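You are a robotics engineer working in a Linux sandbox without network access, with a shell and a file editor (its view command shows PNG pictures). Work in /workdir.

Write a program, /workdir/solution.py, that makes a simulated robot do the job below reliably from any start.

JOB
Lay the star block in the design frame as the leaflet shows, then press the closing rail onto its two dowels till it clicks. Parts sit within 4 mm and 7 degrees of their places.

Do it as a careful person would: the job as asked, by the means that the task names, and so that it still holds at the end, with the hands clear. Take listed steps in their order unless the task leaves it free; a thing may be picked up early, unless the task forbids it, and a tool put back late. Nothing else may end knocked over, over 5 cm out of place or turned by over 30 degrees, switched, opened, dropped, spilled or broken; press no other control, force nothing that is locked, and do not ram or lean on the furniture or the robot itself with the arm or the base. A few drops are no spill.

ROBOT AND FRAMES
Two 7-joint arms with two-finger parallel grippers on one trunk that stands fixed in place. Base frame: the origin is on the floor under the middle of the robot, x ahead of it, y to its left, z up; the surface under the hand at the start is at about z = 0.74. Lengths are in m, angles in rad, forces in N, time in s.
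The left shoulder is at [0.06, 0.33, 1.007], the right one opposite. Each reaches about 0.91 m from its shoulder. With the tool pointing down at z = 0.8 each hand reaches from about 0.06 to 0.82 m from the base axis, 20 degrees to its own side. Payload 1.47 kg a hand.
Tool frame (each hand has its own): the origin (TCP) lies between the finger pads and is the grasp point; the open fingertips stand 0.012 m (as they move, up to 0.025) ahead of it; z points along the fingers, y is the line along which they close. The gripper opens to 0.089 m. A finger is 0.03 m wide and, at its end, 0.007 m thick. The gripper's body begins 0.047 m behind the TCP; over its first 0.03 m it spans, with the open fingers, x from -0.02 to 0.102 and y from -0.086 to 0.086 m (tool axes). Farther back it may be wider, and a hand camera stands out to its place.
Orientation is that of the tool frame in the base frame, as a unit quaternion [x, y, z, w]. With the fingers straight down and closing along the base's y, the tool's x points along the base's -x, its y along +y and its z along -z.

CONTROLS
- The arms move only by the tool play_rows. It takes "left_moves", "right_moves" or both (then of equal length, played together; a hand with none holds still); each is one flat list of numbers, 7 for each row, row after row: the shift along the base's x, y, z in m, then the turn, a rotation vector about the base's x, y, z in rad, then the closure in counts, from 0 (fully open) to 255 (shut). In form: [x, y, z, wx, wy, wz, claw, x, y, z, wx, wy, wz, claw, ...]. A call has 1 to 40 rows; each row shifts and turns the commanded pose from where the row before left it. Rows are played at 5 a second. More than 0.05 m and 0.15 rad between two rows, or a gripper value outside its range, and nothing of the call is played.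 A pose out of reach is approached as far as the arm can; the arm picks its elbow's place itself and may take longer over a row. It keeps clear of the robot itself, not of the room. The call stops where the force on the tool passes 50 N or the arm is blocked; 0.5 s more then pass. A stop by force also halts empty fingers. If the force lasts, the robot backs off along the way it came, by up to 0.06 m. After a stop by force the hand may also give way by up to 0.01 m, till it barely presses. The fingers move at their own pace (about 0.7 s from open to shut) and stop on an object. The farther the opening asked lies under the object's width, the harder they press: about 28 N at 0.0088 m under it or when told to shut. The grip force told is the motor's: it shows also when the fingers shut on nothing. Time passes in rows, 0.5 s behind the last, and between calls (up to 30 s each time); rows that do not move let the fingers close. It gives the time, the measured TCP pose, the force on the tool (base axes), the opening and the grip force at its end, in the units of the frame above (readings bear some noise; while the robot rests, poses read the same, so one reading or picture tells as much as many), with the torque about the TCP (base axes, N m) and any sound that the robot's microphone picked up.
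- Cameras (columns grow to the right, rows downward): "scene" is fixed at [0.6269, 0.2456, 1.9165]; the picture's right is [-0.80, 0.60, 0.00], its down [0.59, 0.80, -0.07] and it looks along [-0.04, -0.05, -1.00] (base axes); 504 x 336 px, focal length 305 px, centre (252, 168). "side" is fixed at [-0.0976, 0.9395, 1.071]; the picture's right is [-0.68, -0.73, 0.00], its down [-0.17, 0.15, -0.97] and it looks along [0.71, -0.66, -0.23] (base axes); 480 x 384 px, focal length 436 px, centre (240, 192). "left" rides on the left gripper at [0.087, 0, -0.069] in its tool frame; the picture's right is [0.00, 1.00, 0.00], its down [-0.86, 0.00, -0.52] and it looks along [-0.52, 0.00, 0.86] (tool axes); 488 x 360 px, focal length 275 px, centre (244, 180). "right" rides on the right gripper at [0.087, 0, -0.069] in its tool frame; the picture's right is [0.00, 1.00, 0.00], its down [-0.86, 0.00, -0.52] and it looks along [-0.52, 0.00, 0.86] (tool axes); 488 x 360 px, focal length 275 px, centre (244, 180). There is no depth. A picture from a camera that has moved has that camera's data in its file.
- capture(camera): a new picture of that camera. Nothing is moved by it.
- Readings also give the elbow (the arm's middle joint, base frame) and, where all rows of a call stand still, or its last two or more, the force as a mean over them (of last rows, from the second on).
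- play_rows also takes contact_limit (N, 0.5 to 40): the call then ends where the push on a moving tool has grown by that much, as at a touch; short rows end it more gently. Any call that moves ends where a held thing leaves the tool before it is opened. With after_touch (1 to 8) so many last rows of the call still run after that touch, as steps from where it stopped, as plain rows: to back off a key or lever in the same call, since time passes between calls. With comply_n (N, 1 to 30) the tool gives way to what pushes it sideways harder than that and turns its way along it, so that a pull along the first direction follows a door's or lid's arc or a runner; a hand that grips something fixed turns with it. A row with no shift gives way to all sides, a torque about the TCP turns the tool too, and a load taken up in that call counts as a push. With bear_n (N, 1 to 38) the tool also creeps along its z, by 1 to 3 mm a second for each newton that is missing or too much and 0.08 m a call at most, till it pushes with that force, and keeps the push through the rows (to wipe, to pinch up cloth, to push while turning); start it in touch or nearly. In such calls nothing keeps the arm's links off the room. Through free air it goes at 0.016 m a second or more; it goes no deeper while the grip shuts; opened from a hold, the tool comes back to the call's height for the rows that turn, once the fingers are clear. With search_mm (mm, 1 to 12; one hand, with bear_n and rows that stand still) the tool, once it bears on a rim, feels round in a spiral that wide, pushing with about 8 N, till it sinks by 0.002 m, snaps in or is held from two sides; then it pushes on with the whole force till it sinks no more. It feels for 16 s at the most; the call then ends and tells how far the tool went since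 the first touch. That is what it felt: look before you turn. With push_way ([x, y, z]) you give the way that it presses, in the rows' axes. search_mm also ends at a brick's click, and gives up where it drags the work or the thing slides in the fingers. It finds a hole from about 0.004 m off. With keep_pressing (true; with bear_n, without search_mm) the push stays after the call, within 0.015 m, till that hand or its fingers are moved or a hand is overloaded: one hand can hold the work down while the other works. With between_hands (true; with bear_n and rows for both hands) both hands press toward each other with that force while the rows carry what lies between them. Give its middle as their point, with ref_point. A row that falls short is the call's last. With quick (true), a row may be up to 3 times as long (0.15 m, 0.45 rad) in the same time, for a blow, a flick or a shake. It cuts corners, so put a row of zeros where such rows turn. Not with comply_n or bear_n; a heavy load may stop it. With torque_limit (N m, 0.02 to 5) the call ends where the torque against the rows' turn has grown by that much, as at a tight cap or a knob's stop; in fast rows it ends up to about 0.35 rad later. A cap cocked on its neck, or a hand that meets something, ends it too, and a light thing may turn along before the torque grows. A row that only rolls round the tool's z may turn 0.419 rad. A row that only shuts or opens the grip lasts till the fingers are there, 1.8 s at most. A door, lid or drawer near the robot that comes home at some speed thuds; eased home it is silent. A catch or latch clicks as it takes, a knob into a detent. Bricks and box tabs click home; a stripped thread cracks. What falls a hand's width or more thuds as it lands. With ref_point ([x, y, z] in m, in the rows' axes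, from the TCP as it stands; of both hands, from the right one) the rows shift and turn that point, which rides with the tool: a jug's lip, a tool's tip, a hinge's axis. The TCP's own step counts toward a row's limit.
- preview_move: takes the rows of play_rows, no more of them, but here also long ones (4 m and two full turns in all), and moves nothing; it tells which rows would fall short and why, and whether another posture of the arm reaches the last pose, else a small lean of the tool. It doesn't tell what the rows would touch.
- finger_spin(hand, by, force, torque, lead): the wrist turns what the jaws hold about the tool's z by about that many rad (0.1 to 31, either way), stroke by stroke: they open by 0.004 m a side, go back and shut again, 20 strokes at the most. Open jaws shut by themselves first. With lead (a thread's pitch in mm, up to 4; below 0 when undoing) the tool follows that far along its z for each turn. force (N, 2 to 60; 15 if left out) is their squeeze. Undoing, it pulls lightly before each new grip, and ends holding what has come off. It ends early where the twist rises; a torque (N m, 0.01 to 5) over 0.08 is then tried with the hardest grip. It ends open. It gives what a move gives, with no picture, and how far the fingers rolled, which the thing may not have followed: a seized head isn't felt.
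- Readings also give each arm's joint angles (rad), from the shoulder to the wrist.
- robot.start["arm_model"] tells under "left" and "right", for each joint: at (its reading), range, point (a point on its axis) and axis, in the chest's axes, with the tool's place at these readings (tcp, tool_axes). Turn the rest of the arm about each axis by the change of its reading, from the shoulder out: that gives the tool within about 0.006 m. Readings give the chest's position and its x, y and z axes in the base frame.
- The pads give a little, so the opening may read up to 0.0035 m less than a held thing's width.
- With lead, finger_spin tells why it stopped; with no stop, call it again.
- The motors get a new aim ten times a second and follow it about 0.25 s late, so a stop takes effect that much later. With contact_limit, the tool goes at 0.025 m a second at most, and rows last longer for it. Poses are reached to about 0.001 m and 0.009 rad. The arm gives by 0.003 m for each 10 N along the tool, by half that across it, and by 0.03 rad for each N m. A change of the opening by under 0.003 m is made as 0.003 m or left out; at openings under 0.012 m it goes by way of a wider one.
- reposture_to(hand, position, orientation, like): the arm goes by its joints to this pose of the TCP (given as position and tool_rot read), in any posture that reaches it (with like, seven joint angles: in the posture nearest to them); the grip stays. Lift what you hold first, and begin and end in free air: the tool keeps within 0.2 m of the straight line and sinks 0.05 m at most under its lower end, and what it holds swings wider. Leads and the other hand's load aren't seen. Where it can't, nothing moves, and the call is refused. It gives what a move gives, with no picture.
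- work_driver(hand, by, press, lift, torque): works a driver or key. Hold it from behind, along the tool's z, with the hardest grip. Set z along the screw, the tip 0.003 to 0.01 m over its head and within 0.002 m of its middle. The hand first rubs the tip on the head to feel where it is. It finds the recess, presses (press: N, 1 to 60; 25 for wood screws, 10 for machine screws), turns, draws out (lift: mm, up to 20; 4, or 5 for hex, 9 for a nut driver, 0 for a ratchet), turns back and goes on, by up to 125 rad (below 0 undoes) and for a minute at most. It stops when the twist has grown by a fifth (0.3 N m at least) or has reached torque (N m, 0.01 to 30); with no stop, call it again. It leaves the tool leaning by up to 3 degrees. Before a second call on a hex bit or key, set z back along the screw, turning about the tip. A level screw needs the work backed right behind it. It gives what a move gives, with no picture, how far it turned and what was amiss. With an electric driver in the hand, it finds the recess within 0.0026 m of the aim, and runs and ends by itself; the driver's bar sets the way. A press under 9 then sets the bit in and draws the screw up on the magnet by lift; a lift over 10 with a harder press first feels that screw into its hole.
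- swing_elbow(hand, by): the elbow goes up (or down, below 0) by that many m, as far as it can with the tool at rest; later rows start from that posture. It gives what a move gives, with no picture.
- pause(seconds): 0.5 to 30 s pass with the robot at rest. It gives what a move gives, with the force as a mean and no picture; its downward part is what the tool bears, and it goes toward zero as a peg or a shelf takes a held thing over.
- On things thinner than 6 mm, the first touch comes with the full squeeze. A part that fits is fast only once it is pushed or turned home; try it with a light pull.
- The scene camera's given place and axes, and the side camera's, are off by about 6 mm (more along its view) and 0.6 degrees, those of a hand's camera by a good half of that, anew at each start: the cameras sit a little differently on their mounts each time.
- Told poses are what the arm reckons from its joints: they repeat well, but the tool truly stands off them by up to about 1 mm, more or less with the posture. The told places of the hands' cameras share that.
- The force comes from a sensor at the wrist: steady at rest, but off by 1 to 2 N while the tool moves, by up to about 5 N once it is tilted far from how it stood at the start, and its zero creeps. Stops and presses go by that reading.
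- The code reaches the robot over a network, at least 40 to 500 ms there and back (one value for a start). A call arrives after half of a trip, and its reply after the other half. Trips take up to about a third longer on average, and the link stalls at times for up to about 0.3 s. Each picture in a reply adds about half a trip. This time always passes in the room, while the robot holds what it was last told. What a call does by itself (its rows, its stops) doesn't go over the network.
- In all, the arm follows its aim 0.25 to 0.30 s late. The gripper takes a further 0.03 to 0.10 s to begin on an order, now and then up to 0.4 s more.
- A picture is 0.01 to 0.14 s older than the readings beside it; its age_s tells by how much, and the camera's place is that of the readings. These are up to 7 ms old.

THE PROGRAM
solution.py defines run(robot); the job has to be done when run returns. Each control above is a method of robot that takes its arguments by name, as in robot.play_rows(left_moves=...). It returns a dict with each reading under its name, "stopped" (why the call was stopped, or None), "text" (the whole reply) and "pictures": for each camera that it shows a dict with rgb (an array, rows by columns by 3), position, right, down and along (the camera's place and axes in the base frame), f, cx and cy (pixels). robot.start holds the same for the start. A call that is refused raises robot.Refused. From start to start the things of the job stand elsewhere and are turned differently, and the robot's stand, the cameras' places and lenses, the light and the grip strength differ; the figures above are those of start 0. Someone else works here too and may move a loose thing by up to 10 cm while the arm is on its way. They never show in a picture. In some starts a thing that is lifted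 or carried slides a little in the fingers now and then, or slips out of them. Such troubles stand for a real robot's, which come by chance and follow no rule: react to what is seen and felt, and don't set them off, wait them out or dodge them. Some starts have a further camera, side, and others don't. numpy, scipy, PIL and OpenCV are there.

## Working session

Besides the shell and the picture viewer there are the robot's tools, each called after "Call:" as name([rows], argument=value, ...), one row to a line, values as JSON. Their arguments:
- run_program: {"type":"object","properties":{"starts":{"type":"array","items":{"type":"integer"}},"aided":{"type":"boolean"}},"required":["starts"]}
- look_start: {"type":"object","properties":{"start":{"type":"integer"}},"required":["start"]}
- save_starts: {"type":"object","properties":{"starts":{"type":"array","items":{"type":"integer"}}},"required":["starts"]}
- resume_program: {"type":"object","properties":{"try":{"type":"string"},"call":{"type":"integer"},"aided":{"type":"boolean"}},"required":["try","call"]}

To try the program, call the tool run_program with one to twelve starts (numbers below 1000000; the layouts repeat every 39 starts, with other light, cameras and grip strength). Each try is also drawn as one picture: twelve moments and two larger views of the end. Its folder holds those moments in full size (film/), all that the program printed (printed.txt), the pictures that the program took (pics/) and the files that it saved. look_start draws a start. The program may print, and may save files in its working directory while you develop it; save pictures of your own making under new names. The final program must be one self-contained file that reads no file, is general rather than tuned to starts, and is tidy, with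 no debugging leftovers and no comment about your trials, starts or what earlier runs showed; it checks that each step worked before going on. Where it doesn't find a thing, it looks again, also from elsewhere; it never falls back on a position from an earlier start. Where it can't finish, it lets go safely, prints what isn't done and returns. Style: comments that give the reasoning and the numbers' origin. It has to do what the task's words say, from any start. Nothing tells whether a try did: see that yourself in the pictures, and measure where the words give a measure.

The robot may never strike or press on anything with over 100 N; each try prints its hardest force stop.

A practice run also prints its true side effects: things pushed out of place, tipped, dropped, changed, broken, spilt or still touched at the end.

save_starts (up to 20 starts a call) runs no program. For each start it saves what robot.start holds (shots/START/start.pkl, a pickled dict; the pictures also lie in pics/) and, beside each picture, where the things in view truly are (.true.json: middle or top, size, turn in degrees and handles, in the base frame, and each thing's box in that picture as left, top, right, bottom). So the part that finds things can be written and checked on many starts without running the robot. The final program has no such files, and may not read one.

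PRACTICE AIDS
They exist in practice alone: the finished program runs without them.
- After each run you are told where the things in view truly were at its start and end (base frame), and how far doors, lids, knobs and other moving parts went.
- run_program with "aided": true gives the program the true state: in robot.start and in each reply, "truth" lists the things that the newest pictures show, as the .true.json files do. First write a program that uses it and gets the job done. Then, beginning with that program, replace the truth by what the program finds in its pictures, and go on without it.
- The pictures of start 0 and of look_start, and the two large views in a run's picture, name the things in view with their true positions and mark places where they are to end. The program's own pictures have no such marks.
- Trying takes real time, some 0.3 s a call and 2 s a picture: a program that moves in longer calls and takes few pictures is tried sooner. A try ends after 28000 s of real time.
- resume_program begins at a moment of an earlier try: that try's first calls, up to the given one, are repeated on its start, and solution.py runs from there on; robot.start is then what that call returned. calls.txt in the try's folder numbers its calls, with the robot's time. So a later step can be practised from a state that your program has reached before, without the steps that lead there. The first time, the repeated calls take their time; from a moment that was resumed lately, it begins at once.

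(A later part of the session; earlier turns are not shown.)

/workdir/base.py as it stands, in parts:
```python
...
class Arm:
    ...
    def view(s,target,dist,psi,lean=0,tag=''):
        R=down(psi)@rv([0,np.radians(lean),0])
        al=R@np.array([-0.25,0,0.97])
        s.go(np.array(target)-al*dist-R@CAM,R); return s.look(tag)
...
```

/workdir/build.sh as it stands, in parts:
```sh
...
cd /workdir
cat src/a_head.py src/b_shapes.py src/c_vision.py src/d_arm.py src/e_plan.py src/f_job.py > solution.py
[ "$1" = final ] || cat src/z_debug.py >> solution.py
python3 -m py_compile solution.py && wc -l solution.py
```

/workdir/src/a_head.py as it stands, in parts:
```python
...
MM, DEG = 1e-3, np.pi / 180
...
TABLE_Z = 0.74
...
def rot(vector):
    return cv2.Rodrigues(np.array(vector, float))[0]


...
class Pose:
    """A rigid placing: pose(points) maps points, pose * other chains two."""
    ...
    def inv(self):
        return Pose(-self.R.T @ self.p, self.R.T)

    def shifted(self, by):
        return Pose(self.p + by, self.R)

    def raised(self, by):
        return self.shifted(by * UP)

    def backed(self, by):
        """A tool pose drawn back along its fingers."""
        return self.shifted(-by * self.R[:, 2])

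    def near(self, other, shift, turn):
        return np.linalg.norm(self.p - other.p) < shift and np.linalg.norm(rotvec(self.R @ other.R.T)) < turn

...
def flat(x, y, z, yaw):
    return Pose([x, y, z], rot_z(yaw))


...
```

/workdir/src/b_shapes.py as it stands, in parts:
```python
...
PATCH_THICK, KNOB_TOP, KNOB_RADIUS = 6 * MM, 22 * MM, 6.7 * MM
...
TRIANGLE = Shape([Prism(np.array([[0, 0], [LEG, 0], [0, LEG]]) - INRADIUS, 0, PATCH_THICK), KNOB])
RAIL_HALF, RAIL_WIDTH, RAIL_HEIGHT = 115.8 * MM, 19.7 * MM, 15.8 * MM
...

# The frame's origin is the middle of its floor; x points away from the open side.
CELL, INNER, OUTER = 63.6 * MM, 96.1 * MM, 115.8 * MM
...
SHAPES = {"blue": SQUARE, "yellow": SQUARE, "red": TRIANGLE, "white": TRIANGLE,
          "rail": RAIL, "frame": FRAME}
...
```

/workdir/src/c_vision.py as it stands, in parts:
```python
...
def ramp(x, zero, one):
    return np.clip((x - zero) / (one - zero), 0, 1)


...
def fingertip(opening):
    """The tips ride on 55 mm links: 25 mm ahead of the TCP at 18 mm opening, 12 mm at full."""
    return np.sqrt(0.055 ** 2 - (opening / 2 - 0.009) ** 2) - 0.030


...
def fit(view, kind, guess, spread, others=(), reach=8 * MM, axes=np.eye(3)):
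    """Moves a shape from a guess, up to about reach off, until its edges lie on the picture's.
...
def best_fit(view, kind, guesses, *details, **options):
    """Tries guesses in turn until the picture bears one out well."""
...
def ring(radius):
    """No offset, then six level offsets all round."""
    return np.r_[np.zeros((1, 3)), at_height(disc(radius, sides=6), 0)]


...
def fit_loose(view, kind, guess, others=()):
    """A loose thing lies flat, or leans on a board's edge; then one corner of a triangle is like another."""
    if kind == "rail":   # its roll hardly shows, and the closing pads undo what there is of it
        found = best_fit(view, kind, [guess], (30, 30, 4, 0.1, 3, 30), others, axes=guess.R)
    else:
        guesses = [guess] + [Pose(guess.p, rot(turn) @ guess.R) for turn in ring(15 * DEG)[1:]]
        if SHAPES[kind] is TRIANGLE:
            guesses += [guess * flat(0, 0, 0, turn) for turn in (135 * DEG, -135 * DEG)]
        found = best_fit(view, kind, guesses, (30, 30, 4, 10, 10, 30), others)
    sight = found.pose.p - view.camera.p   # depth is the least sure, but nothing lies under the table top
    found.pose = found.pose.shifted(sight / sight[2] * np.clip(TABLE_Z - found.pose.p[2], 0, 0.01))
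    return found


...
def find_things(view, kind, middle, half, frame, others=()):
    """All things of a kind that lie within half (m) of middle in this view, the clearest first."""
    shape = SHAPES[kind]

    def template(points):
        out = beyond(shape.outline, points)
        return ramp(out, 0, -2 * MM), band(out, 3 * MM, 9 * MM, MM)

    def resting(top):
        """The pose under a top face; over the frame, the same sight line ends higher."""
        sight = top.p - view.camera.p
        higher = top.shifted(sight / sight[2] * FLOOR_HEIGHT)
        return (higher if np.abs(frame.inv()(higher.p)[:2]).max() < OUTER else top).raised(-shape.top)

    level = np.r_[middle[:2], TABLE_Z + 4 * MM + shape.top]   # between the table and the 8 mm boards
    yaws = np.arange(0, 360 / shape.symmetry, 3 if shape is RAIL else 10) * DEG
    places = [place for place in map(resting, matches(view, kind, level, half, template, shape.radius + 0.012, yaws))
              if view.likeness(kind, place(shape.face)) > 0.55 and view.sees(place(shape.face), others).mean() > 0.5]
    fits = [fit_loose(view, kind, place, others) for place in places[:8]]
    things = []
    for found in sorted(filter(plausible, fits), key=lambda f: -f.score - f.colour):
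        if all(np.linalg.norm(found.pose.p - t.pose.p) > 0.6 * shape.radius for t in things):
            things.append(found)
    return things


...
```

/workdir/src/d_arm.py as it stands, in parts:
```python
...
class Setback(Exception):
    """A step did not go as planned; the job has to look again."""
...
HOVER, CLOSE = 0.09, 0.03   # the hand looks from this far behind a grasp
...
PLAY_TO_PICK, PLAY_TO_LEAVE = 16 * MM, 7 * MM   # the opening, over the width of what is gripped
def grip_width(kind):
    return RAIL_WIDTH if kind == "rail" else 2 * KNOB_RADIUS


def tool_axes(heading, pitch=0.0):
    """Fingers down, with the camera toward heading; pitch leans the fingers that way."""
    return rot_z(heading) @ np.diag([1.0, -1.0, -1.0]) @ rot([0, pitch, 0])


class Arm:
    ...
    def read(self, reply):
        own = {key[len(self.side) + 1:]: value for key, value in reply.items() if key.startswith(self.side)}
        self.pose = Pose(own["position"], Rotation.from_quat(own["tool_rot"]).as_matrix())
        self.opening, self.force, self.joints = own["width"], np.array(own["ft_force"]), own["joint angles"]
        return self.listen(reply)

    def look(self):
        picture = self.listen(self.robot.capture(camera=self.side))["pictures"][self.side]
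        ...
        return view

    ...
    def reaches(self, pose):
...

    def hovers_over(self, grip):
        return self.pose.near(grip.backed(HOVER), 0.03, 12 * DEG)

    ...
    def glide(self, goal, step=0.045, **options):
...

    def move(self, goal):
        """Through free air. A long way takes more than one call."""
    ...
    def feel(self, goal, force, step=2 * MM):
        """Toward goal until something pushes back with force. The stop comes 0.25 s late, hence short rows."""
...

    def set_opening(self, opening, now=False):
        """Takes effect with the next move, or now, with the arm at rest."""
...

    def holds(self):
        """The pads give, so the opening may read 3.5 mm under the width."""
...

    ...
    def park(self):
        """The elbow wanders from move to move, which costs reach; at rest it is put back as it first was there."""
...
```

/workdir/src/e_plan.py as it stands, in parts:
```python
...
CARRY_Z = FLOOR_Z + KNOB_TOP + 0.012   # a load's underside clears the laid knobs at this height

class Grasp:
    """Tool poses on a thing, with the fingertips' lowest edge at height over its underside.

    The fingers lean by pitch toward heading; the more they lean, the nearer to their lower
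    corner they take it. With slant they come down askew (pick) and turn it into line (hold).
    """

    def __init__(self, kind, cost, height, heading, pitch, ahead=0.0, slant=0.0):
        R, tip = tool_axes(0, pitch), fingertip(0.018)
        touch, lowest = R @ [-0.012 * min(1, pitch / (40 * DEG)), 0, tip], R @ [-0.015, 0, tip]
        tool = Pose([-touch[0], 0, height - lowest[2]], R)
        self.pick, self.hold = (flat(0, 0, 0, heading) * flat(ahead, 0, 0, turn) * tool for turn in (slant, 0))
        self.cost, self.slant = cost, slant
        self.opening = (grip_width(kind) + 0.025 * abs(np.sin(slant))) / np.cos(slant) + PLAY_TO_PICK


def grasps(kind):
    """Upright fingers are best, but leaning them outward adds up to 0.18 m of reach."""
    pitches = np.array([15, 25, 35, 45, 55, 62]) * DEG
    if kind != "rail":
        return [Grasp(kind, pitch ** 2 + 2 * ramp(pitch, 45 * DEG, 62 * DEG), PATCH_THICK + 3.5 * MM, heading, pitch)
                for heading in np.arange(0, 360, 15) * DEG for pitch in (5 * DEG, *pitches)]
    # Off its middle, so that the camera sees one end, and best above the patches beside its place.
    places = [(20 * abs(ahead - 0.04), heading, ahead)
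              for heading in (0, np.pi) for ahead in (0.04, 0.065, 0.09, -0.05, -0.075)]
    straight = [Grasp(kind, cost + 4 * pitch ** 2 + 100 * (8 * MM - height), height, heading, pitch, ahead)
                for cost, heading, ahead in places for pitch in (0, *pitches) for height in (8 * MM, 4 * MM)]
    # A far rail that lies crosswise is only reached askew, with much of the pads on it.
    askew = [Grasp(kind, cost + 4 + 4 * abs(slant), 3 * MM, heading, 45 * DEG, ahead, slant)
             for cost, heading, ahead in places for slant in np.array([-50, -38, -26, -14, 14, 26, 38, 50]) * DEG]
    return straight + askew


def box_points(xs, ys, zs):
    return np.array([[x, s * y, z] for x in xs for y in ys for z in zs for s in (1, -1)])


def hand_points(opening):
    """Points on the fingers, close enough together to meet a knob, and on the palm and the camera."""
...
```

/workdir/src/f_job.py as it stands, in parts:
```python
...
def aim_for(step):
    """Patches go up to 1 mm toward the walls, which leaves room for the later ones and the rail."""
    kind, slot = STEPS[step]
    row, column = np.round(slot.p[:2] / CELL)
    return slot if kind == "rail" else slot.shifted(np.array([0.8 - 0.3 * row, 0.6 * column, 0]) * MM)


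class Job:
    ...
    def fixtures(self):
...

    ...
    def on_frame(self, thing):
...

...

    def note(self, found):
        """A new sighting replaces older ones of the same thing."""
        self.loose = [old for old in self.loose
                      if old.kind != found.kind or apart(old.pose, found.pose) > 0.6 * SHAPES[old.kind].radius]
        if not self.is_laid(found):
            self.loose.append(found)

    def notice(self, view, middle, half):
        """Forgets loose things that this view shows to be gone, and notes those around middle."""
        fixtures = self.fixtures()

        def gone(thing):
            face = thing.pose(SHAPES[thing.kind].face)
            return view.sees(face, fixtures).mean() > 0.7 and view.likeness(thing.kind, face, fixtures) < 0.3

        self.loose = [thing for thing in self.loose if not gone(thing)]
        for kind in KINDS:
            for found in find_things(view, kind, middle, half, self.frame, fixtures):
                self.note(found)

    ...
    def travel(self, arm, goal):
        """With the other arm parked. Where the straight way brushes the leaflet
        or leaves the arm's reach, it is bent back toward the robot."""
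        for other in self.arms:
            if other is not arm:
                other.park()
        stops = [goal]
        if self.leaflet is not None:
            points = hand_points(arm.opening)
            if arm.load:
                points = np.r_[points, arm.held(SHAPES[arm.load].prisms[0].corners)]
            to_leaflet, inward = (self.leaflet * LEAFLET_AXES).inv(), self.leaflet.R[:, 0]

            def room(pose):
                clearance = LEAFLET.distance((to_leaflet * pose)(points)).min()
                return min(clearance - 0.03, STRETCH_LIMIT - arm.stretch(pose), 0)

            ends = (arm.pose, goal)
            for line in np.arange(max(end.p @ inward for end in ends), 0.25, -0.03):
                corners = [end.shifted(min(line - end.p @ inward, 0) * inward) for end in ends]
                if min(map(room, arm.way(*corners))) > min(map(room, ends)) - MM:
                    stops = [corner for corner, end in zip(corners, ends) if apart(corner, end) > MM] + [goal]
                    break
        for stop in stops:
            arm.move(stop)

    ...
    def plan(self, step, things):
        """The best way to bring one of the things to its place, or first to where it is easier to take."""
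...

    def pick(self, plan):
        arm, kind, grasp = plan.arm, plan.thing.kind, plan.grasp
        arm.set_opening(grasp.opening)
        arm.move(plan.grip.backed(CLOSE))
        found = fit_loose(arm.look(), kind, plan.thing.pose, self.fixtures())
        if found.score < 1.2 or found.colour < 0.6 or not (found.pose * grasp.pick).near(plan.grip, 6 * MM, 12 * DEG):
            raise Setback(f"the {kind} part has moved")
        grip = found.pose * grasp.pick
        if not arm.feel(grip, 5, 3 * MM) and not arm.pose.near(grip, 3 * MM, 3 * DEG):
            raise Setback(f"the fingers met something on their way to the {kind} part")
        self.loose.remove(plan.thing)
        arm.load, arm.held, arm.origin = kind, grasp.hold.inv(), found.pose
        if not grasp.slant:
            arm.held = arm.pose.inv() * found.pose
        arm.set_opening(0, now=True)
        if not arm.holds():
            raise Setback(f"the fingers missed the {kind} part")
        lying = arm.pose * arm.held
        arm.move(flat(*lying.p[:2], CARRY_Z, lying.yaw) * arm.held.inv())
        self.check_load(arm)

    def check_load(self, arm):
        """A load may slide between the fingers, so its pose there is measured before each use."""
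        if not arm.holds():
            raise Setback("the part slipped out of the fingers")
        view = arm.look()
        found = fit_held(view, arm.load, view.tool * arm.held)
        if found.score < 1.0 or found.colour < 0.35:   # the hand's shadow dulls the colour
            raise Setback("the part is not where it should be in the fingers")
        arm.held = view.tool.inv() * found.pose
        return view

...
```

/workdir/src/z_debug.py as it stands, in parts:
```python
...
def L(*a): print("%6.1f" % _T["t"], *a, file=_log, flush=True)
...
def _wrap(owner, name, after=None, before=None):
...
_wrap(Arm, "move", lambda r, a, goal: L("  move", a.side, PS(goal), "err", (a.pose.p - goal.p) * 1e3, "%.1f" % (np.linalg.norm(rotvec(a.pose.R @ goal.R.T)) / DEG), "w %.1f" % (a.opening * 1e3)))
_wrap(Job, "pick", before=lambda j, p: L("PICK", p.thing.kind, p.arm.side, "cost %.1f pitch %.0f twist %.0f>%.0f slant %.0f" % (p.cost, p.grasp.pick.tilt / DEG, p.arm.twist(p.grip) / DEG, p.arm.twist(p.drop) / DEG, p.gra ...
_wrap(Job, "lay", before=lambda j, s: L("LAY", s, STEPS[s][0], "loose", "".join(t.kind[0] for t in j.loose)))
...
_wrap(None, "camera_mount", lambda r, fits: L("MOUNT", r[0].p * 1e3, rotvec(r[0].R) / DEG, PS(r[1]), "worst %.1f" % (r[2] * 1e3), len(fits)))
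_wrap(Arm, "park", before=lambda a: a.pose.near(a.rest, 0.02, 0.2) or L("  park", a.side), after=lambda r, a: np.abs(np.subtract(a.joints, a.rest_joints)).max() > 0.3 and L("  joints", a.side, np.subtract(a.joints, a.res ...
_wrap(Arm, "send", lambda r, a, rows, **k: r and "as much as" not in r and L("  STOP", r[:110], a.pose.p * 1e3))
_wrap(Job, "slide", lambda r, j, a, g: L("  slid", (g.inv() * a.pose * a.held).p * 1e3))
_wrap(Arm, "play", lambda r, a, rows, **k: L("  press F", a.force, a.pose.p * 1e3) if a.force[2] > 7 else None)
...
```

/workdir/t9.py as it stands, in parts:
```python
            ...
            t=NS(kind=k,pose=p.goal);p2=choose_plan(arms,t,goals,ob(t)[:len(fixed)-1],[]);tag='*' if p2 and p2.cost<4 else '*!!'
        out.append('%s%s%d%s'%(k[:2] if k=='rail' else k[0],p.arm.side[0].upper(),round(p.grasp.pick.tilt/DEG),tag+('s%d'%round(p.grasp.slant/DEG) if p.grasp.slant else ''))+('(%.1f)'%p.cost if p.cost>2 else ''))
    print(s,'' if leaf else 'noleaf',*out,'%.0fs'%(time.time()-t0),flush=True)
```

Call:
resume_program(try="013_start12", call=269)

```text
start 12: the program ran to its end; ended at 461 s after 3 calls; force stops 0; side effects: st ground1 is still touched; picture: runs/014_start12/film.png
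truly, at the start (base frame, m): design frame middle [0.652, 0.057, 0.755], turned -87.0 degrees; yellow square patch middle [0.652, 0.345, 0.759], turned -87.0 degrees; blue square patch middle [0.396, 0.434, 0.751], turned -37.0 degrees; red triangle patch middle [0.563, -0.154, 0.759], turned -82.0 degrees; white triangle patch middle [0.453, -0.059, 0.752], turned -144.0 degrees; blue square patch middle [0.452, 0.135, 0.751], turned -57.0 degrees; red triangle patch middle [0.655, -0.23, 0.759], turned 9.0 degrees; white triangle patch middle [0.383, -0.348, 0.752], turned 148.0 degrees; blue square patch middle [0.517, 0.423, 0.759], turned -93.0 degrees; red triangle patch middle [0.663, -0.31, 0.759], turned -86.0 degrees; white triangle patch middle [0.648, -0.145, 0.759], turned -176.0 degrees; blue square patch middle [0.652, 0.262, 0.759], turned -92.0 degrees; red triangle patch middle [0.906, -0.222, 0.752], turned 141.0 degrees; white triangle patch middle [0.358, -0.186, 0.752], turned 82.0 degrees; closing rail middle [0.713, 0.436, 0.756], turned -164.0 degrees; doll quilt middle [0.641, -0.482, 0.759], its own corners [[0.617, -0.525, 0.741], [0.552, -0.471, 0.741], [0.772, -0.483, 0.741], [0.724, -0.597, 0.741]], 26% lying open
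truly, at the end (base frame, m): design frame middle [0.652, 0.057, 0.755], turned -87.0 degrees; yellow square patch middle [0.652, 0.058, 0.77], turned -87.0 degrees; blue square patch middle [0.591, -0.009, 0.771], turned -177.0 degrees; red triangle patch middle [0.714, 0.059, 0.771], turned 3.0 degrees; white triangle patch middle [0.648, 0.123, 0.771], turned -87.0 degrees; blue square patch middle [0.717, -0.003, 0.77], turned -88.0 degrees; red triangle patch middle [0.651, 0.12, 0.771], turned 93.0 degrees; white triangle patch middle [0.56, -0.027, 0.804], turned -36.0 degrees; blue square patch middle [0.587, 0.119, 0.771], turned -87.0 degrees; red triangle patch middle [0.655, -0.005, 0.771], turned -87.0 degrees; white triangle patch middle [0.656, -0.008, 0.771], turned 93.0 degrees; blue square patch middle [0.712, 0.125, 0.77], turned -87.0 degrees; red triangle patch middle [0.591, 0.056, 0.771], turned -177.0 degrees; white triangle patch middle [0.717, 0.063, 0.771], turned -177.0 degrees; closing rail middle [0.713, 0.436, 0.756], turned -164.0 degrees; star block triangle parts board middle [0.656, -0.229, 0.744], turned -84.0 degrees
[0.452, 0.459, -0.204, 2.007, 2.787, -0.953, -0.766] [0.223, -0.263, 1.2469] [ 0.3994 -0.3412  0.8317] -107.17654170722071 -105.23705473032882
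right hand would fall short: row 23, 24, 25, 26, 27 (row 23: joint 7 at its end (1 is at the shoulder); short by 0.014 m and 0.122 rad; another posture of the arm reaches the last pose)
['t: 460.9', 'right_position: [0.5419, -0.0316, 0.8336]', 'right_tool_rot: [0.803, 0.553, 0.183, -0.127]', 'right_ft_force: [0.7, -0.9, 0.1]', 'right_torque: [0.13, 0.08, 0.05]', 'right_width: 0.0139', 'right_grip_force: 28.2', 'right_joint angles: [-0.305, 1.508, 1.721, 1.583, 1.602, -1.272, -3.06]', 'right_elbow: [0.3541, -0.3679, 1.0331]', 'right hand out of reach, approached as far as the arm can: row 23 (row 23: joint 7 at its end (1 is at the shoulder); short by 0.014 m and 0.122 rad)', "right joints allow a turn about the tool's z of: [6.283, 0.0]"]
```

```bash
cd /workdir && cat > ed.py <<'E'
def sub(p,old,new):
    p='src/'+p;s=open(p).read(); assert s.count(old)>=1,(p,old); open(p,'w').write(s.replace(old,new))
def between(p,a,b,new):
    p='src/'+p;s=open(p).read(); i=s.index(a); j=s.index(b,i) if b else len(s); open(p,'w').write(s[:i]+new+s[j:])
E
python3 - <<'E'
from ed import *
between('e_plan.py','class Grasp:','def box_points','''class Grasp:
    """Tool poses on a thing, with the fingertips' lowest edge at height over its underside.

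    The fingers lean by pitch toward heading; the more they lean, the nearer to their lower
    corner they take it. With roll they come down leaning sideways (pick), until the lower
    finger stands on the table 2.5 mm beside the rail, and then roll that into line (hold).
    """

    def __init__(self, kind, cost, height, heading, pitch, ahead=0.0, roll=0.0):
        R, tip, place = tool_axes(0, pitch), fingertip(0.018), flat(0, 0, 0, heading) * flat(ahead, 0, 0, 0)
        touch, lowest = R @ [-0.012 * min(1, pitch / (40 * DEG)), 0, tip], R @ [-0.015, 0, tip]
        self.pick = self.hold = place * Pose([-touch[0], 0, height - lowest[2]], R)
        self.cost, self.roll, self.opening = cost, roll, grip_width(kind) + PLAY_TO_PICK
        if roll:
            self.opening -= 4 * MM   # or the upper finger would stand too high
            half, R = self.opening / 2, rot([roll, 0, 0]) @ R
            tips = [0, np.sign(roll) * (half * np.cos(roll) - RAIL_WIDTH / 2 - 2.5 * MM), (half + 7 * MM) * abs(np.sin(roll))]
            self.pick = place * Pose(tips, R).backed(fingertip(self.opening))


def grasps(kind):
    """Upright fingers are best, but leaning them outward adds up to 0.18 m of reach."""
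    pitches = np.array([15, 25, 35, 45, 55, 62]) * DEG
    if kind != "rail":
        return [Grasp(kind, pitch ** 2 + 2 * ramp(pitch, 45 * DEG, 62 * DEG), PATCH_THICK + 3.5 * MM, heading, pitch)
                for heading in np.arange(0, 360, 15) * DEG for pitch in (5 * DEG, *pitches)]
    # Off its middle, so that the camera sees one end, and best above the patches beside its place.
    places = [(20 * abs(ahead - 0.04), heading, ahead)
              for heading in (0, np.pi) for ahead in (0.04, 0.065, 0.09, -0.05, -0.075)]
    straight = [Grasp(kind, cost + 4 * pitch ** 2 + 100 * (8 * MM - height), height, heading, pitch, ahead)
                for cost, heading, ahead in places for pitch in (0, *pitches) for height in (8 * MM, 4 * MM)]
    # A far rail that lies crosswise is only reached with the fingers leaning sideways.
    rolled = [Grasp(kind, cost + 1.5 + 15 * roll ** 2, 4 * MM, heading, 0, ahead, side * roll)
              for cost, heading, ahead in places for roll in np.arange(8, 31, 3) * DEG for side in (1, -1)]
    return straight + rolled


''')
sub('c_vision.py','''        found = best_fit(view, kind, [guess], (30, 30, 4, 0.1, 3, 30), others, axes=guess.R)
    else:
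        guesses = [guess] + [Pose(guess.p, rot(turn) @ guess.R) for turn in ring(15 * DEG)[1:]]
        if SHAPES[kind] is TRIANGLE:
            guesses += [guess * flat(0, 0, 0, turn) for turn in (135 * DEG, -135 * DEG)]
        found = best_fit(view, kind, guesses, (30, 30, 4, 10, 10, 30), others)
    sight = found.pose.p - view.camera.p   # depth is the least sure, but nothing lies under the table top
    found.pose = found.pose.shifted(sight / sight[2] * np.clip(TABLE_Z - found.pose.p[2], 0, 0.01))
    return found
''','''        return fit(view, kind, guess, (30, 30, 4, 0.1, 3, 30), others, axes=guess.R)
    guesses = [guess] + [Pose(guess.p, rot(turn) @ guess.R) for turn in ring(15 * DEG)[1:]]
    if SHAPES[kind] is TRIANGLE:
        guesses += [guess * flat(0, 0, 0, turn) for turn in (135 * DEG, -135 * DEG)]
    return best_fit(view, kind, guesses, (30, 30, 4, 10, 10, 30), others)
''')
sub('f_job.py','''    def note(self, found):
        """A new sighting replaces older ones of the same thing."""
''','''    def grounded(self, found):
        """Depth is the least sure part of a fit, most of all on the narrow rail. But nothing
        lies under the table top, and away from the frame the rail lies on a board at the highest."""
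        z, sight = found.pose.p[2], found.pose.p - found.view.camera.p
        highest = TABLE_Z + BOARD_THICK if found.kind == "rail" and not self.on_frame(found) else np.inf
        found.pose = found.pose.shifted(sight / sight[2] * (np.clip(z, TABLE_Z, highest) - z))
        return found

    def note(self, found):
        """A new sighting replaces older ones of the same thing."""
''')
sub('f_job.py','self.note(found)','self.note(self.grounded(found))')
sub('b_shapes.py','''# The frame's origin''','''BOARD_THICK = 8 * MM   # of the two boards that the parts lie on and around

# The frame's origin''')
sub('c_vision.py','TABLE_Z + 4 * MM + shape.top]   # between the table and the 8 mm boards','TABLE_Z + BOARD_THICK / 2 + shape.top]')
between('f_job.py','    def pick(self','    def check_load','''    def close_in(self, plan):
        """Takes a last look from just behind the grasp, and gives the thing's pose."""
        arm, thing, grasp = plan.arm, plan.thing, plan.grasp
        arm.set_opening(grasp.opening)
        for _ in range(3):
            aim = thing.pose * grasp.pick
            arm.move(aim.backed(CLOSE))
            thing = self.grounded(fit_loose(arm.look(), thing.kind, thing.pose, self.fixtures()))
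            if thing.score < 1.2 or thing.colour < 0.6 or not thing.pose.near(plan.thing.pose, 0.012, 20 * DEG):
                break
            if (thing.pose * grasp.pick).near(aim, 5 * MM, 10 * DEG):
                return thing.pose
        raise Setback(f"the {thing.kind} part has moved")

    def pick(self, plan):
        arm, kind, grasp = plan.arm, plan.thing.kind, plan.grasp
        lying = self.close_in(plan)
        grip = lying * grasp.pick
        if grasp.roll:
            # The lower finger rises by 2 mm as it closes; the arm, sprung by that much, makes up for it.
            arm.feel(grip.raised(-4 * MM), 3)
            arm.glide(arm.pose.raised(-2 * MM))
        elif not arm.feel(grip, 5, 3 * MM) and not arm.pose.near(grip, 3 * MM, 3 * DEG):
            raise Setback(f"the fingers met something on their way to the {kind} part")
        self.loose.remove(plan.thing)
        arm.load, arm.origin = kind, lying
        arm.held = grasp.hold.inv() if grasp.roll else arm.pose.inv() * lying
        arm.set_opening(0, now=True)
        if not arm.holds():
            raise Setback(f"the fingers missed the {kind} part")
        level = flat(*lying.p[:2], CARRY_Z, lying.yaw) * arm.held.inv()
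        arm.move(level if arm.reaches(level) and not grasp.roll else arm.pose.raised(CARRY_Z - lying.p[2]))
        self.check_load(arm)

''')
sub('f_job.py','''    """Patches go up to 1 mm toward the walls,''','''    """Patches go about 1 mm toward the walls,''')
sub('f_job.py','[0.8 - 0.3 * row, 0.6 * column, 0]','[1.1 - 0.4 * row, 0.6 * column, 0]')
sub('f_job.py','''        for other in self.arms:
            if other is not arm:
                other.park()
''','''        for other in self.arms:
            if other is not arm or arm.flipped():
                other.park()
''')
sub('d_arm.py','''    def hovers_over(''','''    def flipped(self):
        """Near the trunk the wrist may bend through straight; beyond that, reach and twist are not as reckoned here."""
        return self.joints[5] < 0

    def hovers_over(''')
sub('z_debug.py','slant %.0f','roll %.0f');sub('z_debug.py','p.grasp.slant','p.grasp.roll')
sub('z_debug.py','''_wrap(Arm, "park", before=lambda a: a.pose.near(a.rest, 0.02, 0.2) or L("  park", a.side), after=lambda r, a: np.abs(np.subtract(a.joints, a.rest_joints)).max() > 0.3 and L("  joints", a.side, np.subtract(a.joints, a.rest_joints)))''','''_wrap(Arm, "park", before=lambda a: a.pose.near(a.rest, 0.02, 0.2) or L("  park", a.side, "FLIPPED" if a.flipped() else "", np.array(a.joints)))''')
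sub('z_debug.py','''_wrap(Job, "slide",''','''_wrap(Arm, "set_opening", lambda r, a, o, now=False: now and o == 0 and L("  grip w %.1f" % (a.opening * 1e3), a.force))
_wrap(Job, "slide",''')
E
sed -i "s/('s%d'%round(p.grasp.slant\/DEG) if p.grasp.slant else '')/('s%d'%round(p.grasp.roll\/DEG) if p.grasp.roll else '')/" t9.py
./build.sh && (python3 t9.py $(seq 0 2 38) | grep -o "^[0-9]* \|ra.*" | paste - - > /tmp/a.txt & python3 t9.py $(seq 1 2 37) | grep -o "^[0-9]* \|ra.*" | paste - - > /tmp/b.txt; wait; cat /tmp/a.txt /tmp/b.txt | sort -n | awk '{printf "%s:%s  ",$1,$2}')
```

```text
1529 solution.py
:  :  0:raL23*s-23(4.6)  1:raL15  2:raL0  3:raL0  4:raL0  5:raL8*s8(2.3)  6:raL0  7:raL0  8:raL0  9:raL0  10:raL0  11:raL8*s8(2.5)  12:raL15  13:raL15  14:raL0  15:raL0  16:raL0  17:raL0(2.0)  18:raL0  19:raL8*s-8(2.3)  20:raL0  21:raL0  22:raL25(2.1)  23:raL0  24:raL0  25:raL8*s-8(2.6)  26:raL0  27:raL25(2.3)  28:raL0  29:raL15  30:raL20*s-20(4.1)  31:raL0  32:raL0  33:raL0(2.1)  34:raL25(2.4)  35:raL15  36:raL0  37:raL0  38:raL35(2.5)  
```

```bash
cd /workdir && ls && wc -l src/*.py && cat build.sh && cat src/a_head.py src/b_shapes.py
```

```text
__pycache__
base.py
build.sh
cs.py
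dv.py
e.py
ed.py
ev.py
g1.py
g2.py
kin.py
lf.py
lg.sh
m0.npy
mont.py
mounts.pkl
pics
rows.pkl
rs.py
runs
sb.sh
shots
solution.py
src
st.py
start0
t1.py
t2.py
t3.py
t4.py
t5.py
t6.py
t7.py
t8.py
t9.py
u1.py
u10.py
u11.py
u12.py
u13.py
u14.py
u15.py
u2.py
u3.py
u4.py
u5.py
u6.py
u7.py
u8.py
u9.py
v
vis0.py
   83 src/a_head.py
  180 src/b_shapes.py
  411 src/c_vision.py
  155 src/d_arm.py
  116 src/e_plan.py
  520 src/f_job.py
   64 src/z_debug.py
 1529 total
#!/bin/sh
cd /workdir
cat src/a_head.py src/b_shapes.py src/c_vision.py src/d_arm.py src/e_plan.py src/f_job.py > solution.py
[ "$1" = final ] || cat src/z_debug.py >> solution.py
python3 -m py_compile solution.py && wc -l solution.py
import contextlib
import itertools

import cv2
import numpy as np
from scipy.optimize import least_squares
from scipy.spatial.transform import Rotation

MM, DEG = 1e-3, np.pi / 180
UP = np.array([0.0, 0.0, 1.0])
TABLE_Z = 0.74


# ---------------------------------------------------------------- geometry

def wrap(angle):
    return (angle + np.pi) % (2 * np.pi) - np.pi


def unit(v):
    return v / np.linalg.norm(v)


def rot(vector):
    return cv2.Rodrigues(np.array(vector, float))[0]


def rot_z(angle):
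    return rot([0, 0, angle])


def rotvec(matrix):
    return Rotation.from_matrix(matrix).as_rotvec()


class Pose:
    """A rigid placing: pose(points) maps points, pose * other chains two."""

    def __init__(self, p=(0, 0, 0), R=None):
        self.p = np.array(p, float)
        self.R = np.eye(3) if R is None else R

    def __call__(self, points):
        return np.asarray(points) @ self.R.T + self.p

    def __mul__(self, other):
        return Pose(self(other.p), self.R @ other.R)

    def inv(self):
        return Pose(-self.R.T @ self.p, self.R.T)

    def shifted(self, by):
        return Pose(self.p + by, self.R)

    def raised(self, by):
        return self.shifted(by * UP)

    def backed(self, by):
        """A tool pose drawn back along its fingers."""
        return self.shifted(-by * self.R[:, 2])

    def near(self, other, shift, turn):
        return np.linalg.norm(self.p - other.p) < shift and np.linalg.norm(rotvec(self.R @ other.R.T)) < turn

    @property
    def yaw(self):
        """Heading of the x axis once the z axis is swung upright (or straight down)."""
        R, sign = self.R, np.sign(self.R[2, 2])
        return np.arctan2(R[1, 0] - sign * R[0, 1], R[0, 0] + sign * R[1, 1])

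    @property
    def tilt(self):
        return np.arccos(min(1.0, abs(self.R[2, 2])))


def flat(x, y, z, yaw):
    return Pose([x, y, z], rot_z(yaw))


# The hand camera in the tool frame, as given: its axes are right, down and along,
# and it looks 31 degrees back toward the fingers.
CAMERA_PITCH = np.arctan2(0.5157, 0.8568)
CAMERA = Pose([0.087, 0, -0.069], rot([0, -CAMERA_PITCH, 0]) @ rot_z(np.pi / 2))


# ---------------------------------------------------------------- the kit

def rect(x0, x1, y0, y1):
    return np.array([[x0, y0], [x1, y0], [x1, y1], [x0, y1]], float)


def disc(radius, x=0.0, y=0.0, sides=16):
    """A polygon whose sides touch the circle."""
    a = np.arange(sides) * 2 * np.pi / sides
    return [x, y] + radius / np.cos(np.pi / sides) * np.c_[np.cos(a), np.sin(a)]


def outward(polygon):
    """Unit normals of the sides of an anticlockwise polygon."""
    e = np.roll(polygon, -1, 0) - polygon
    return np.c_[e[:, 1], -e[:, 0]] / np.linalg.norm(e, axis=1)[:, None]


def beyond(polygon, points):
    """How far points lie outside a convex polygon's nearest side (below 0: inside)."""
    n = outward(polygon)
    return (points @ n.T - (n * polygon).sum(1)).max(-1)


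def at_height(points, z):
    return np.c_[points, np.full(len(points), z)]


class Prism:
    """A convex polygon drawn out from z0 to z1, kept as half spaces."""

    def __init__(self, polygon, z0, z1):
        self.polygon, self.z0, self.z1 = polygon, z0, z1
        n = outward(polygon)
        self.normals = np.r_[at_height(n, 0), [UP, -UP]]
        self.offsets = np.r_[(n * polygon).sum(1), z1, -z0]
        self.corners = np.r_[at_height(polygon, z0), at_height(polygon, z1)]

    def distance(self, points):
        return (points @ self.normals.T - self.offsets).max(-1)

    def hides(self, points, eye, margin):
        """Which sight lines from the points to the eye pass through the grown prism."""
        gap = points @ self.normals.T - self.offsets - margin
        rate = (eye - points) @ self.normals.T
        t = -gap / np.where(np.abs(rate) < 1e-12, 1e-12, rate)
        return np.where(rate < 0, t, 0).max(1).clip(0) < np.where(rate >= 0, t, 1).min(1).clip(None, 1)


class Shape:
    """Prisms, with sample points along the edges that a camera may see.

    The first prism is the body; its top face has the thing's colour. Each
    sample has a point, a direction, its side face's normal, and `rise`: the
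    height from it to that face's other edge (0 for a printed line).
    """

    def __init__(self, prisms, symmetry=1, spacing=3 * MM, lines=()):
        self.prisms, self.symmetry = prisms, symmetry
        self.outline, self.top = prisms[0].polygon, prisms[0].z1
        self.radius = np.linalg.norm(self.outline, axis=1).max()
        self.pivot = 0.75 * prisms[-1].z1 * UP   # where the fingers hold it
        rows = []
        for index, prism in enumerate(prisms):
            height = prism.z1 - prism.z0
            for a, b, n in zip(prism.polygon, np.roll(prism.polygon, -1, 0), outward(prism.polygon)):
                for z, rise in ((prism.z1, -height), (prism.z0, height)):
                    for xy in self.along(a, b, spacing):
                        probe = np.r_[xy + n * MM, z + np.sign(rise) * MM]
                        if all(other.distance(probe) > 0 for other in prisms):   # no joint
                            rows.append([*xy, z, *unit(b - a), 0, *n, 0, rise, index])
        for a, b in np.array(lines).reshape(-1, 2, 2):
            rows += [[*xy, self.top, *unit(b - a), 0, 0, 0, 0, 0, -1] for xy in self.along(a, b, spacing)]
        rows = np.array(rows)
        self.points, self.directions, self.normals = rows[:, 0:3], rows[:, 3:6], rows[:, 6:9]
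        self.rise, self.on_body = rows[:, 9], rows[:, 10] == 0
        grid = np.mgrid[-self.radius:self.radius:spacing, -self.radius:self.radius:spacing].reshape(2, -1).T
        self.face = at_height(grid[beyond(self.outline, grid) < -2.5 * MM], self.top)

    def hides(self, points, eye, margin):
        return np.any([prism.hides(points, eye, margin) for prism in self.prisms], 0)

    def distance(self, points):
        return np.min([prism.distance(points) for prism in self.prisms], 0)

    def turns(self, pose):
        """The poses in which the shape looks the same."""
        return [pose * flat(0, 0, 0, 2 * np.pi * k / self.symmetry) for k in range(self.symmetry)]

    def turned_like(self, pose, other):
        return min(self.turns(pose), key=lambda turn: abs(wrap(turn.yaw - other.yaw)))

    @staticmethod
    def along(a, b, spacing):
        """Points along a side that stay clear of its corners."""
        count = min(int(np.linalg.norm(b - a) / spacing) - 1, 30)
        shares = np.arange(1, count + 1) / (count + 1) if count > 0 else np.array([0.5])
        return a + shares[:, None] * (b - a)


# Sizes of the kit, measured from close pictures of it. A patch's origin is
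# under its knob, which stands at the square's middle or the triangle's incentre.
PATCH_THICK, KNOB_TOP, KNOB_RADIUS = 6 * MM, 22 * MM, 6.7 * MM
KNOB = Prism(disc(KNOB_RADIUS), PATCH_THICK, KNOB_TOP)
# The knob's top is a button: four dark holes in a ring of plain wood.
BUTTON_HOLES, BUTTON_RING = rect(-1.4 * MM, 1.4 * MM, -1.4 * MM, 1.4 * MM), disc(3.5 * MM, sides=8)
HALF, LEG = 31.1 * MM, 61.3 * MM
INRADIUS = LEG * (1 - 0.5 ** 0.5)
SQUARE = Shape([Prism(rect(-HALF, HALF, -HALF, HALF), 0, PATCH_THICK), KNOB], 4)
TRIANGLE = Shape([Prism(np.array([[0, 0], [LEG, 0], [0, LEG]]) - INRADIUS, 0, PATCH_THICK), KNOB])
RAIL_HALF, RAIL_WIDTH, RAIL_HEIGHT = 115.8 * MM, 19.7 * MM, 15.8 * MM
RAIL = Shape([Prism(rect(-RAIL_HALF, RAIL_HALF, -RAIL_WIDTH / 2, RAIL_WIDTH / 2), 0, RAIL_HEIGHT)], 2)

BOARD_THICK = 8 * MM   # of the two boards that the parts lie on and around

# The frame's origin is the middle of its floor; x points away from the open side.
CELL, INNER, OUTER = 63.6 * MM, 96.1 * MM, 115.8 * MM
FLOOR_HEIGHT, WALL_HEIGHT = 19 * MM, 8 * MM
DOWEL_X, DOWEL_Y, DOWEL_RADIUS, DOWEL_HEIGHT = -105.7 * MM, 85 * MM, 4 * MM, 12 * MM
FLOOR_Z = TABLE_Z + FLOOR_HEIGHT
DOWEL_TOPS = np.array([[DOWEL_X, y, DOWEL_HEIGHT] for y in (DOWEL_Y, -DOWEL_Y)])
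WALLS = [rect(INNER, OUTER, -OUTER, OUTER), rect(-95.7 * MM, INNER, INNER, OUTER),
         rect(-95.7 * MM, INNER, -OUTER, -INNER)]
FRAME = Shape(
    [Prism(rect(-95.7 * MM, INNER, -INNER, INNER), -0.5 * MM, 0),
     Prism(rect(-OUTER, OUTER, -OUTER, OUTER), -FLOOR_HEIGHT, -0.2 * MM)]
    + [Prism(wall, 0, WALL_HEIGHT) for wall in WALLS]
    + [Prism(disc(DOWEL_RADIUS, DOWEL_X, y, 12), 0, DOWEL_HEIGHT) for y in (DOWEL_Y, -DOWEL_Y)],
    spacing=5 * MM,
    lines=[np.array([[-INNER, s], [INNER, s]])[:, ::k] for s in (CELL / 2, -CELL / 2) for k in (1, -1)])

# The leaflet leans back on a wedge. Its origin is the middle of its foot, with x into it;
# the wedge is a prism along y, so LEAFLET_AXES stands it on the table.
LEAFLET_HALF, LEAFLET_DEPTH, LEAFLET_HEIGHT = 0.21, 0.193, 0.265
LEAFLET_SLOPE = np.arctan2(LEAFLET_HEIGHT, LEAFLET_DEPTH)
LEAFLET = Shape([Prism(np.array([[0, 0], [LEAFLET_DEPTH, 0], [LEAFLET_DEPTH, LEAFLET_HEIGHT]]),
                       -LEAFLET_HALF, LEAFLET_HALF)], spacing=0.05)
LEAFLET_AXES = Pose(R=rot([np.pi / 2, 0, 0]))

SHAPES = {"blue": SQUARE, "yellow": SQUARE, "red": TRIANGLE, "white": TRIANGLE,
          "rail": RAIL, "frame": FRAME}


def star_block():
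    """The leaflet's steps in their order, as (kind, pose in the frame): far row, middle row, near row.

    Cells count from -1 to 1, away from the open side and to the left. A split cell is
    given by the corner that holds its red triangle's right angle; the white one is opposite.
    """
    red_corners = {(1, 0): (-1, -1), (0, 1): (1, -1), (0, -1): (-1, 1), (-1, 0): (1, 1)}
    slots = []
    for row in (1, 0, -1):
        for column in (1, -1, 0):   # the middle one last: it then has the whole row's slack
            x, y = row * CELL, column * CELL
            if (row, column) not in red_corners:
                slots.append(("blue" if row else "yellow", flat(x, y, 0, 0)))
                continue
            red = np.array(red_corners[row, column])
            for kind, corner in sorted((("red", red), ("white", -red)), key=lambda half: -half[1][0]):
                knob = [x, y] + corner * (HALF - INRADIUS)
                slots.append((kind, flat(*knob, 0, np.arctan2(-corner[1], -corner[0]) - np.pi / 4)))
    return slots


SLOTS = star_block()
RAIL_PLACE = flat(DOWEL_X, 0, 0, np.pi / 2)


def gaps(polygon, other, shifts):
    """The gap between two convex polygons, for each shift of the first (below 0: overlap)."""
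    def widest(a, b, by):
        n = outward(a)
        return ((b @ n.T).min(0) - (n * a).sum(1) + by @ n.T).max(1)
    return np.maximum(widest(other, polygon, shifts), widest(polygon, other, -shifts))


def footprint(shape, pose):
    return pose(at_height(shape.outline, 0))[:, :2]
```

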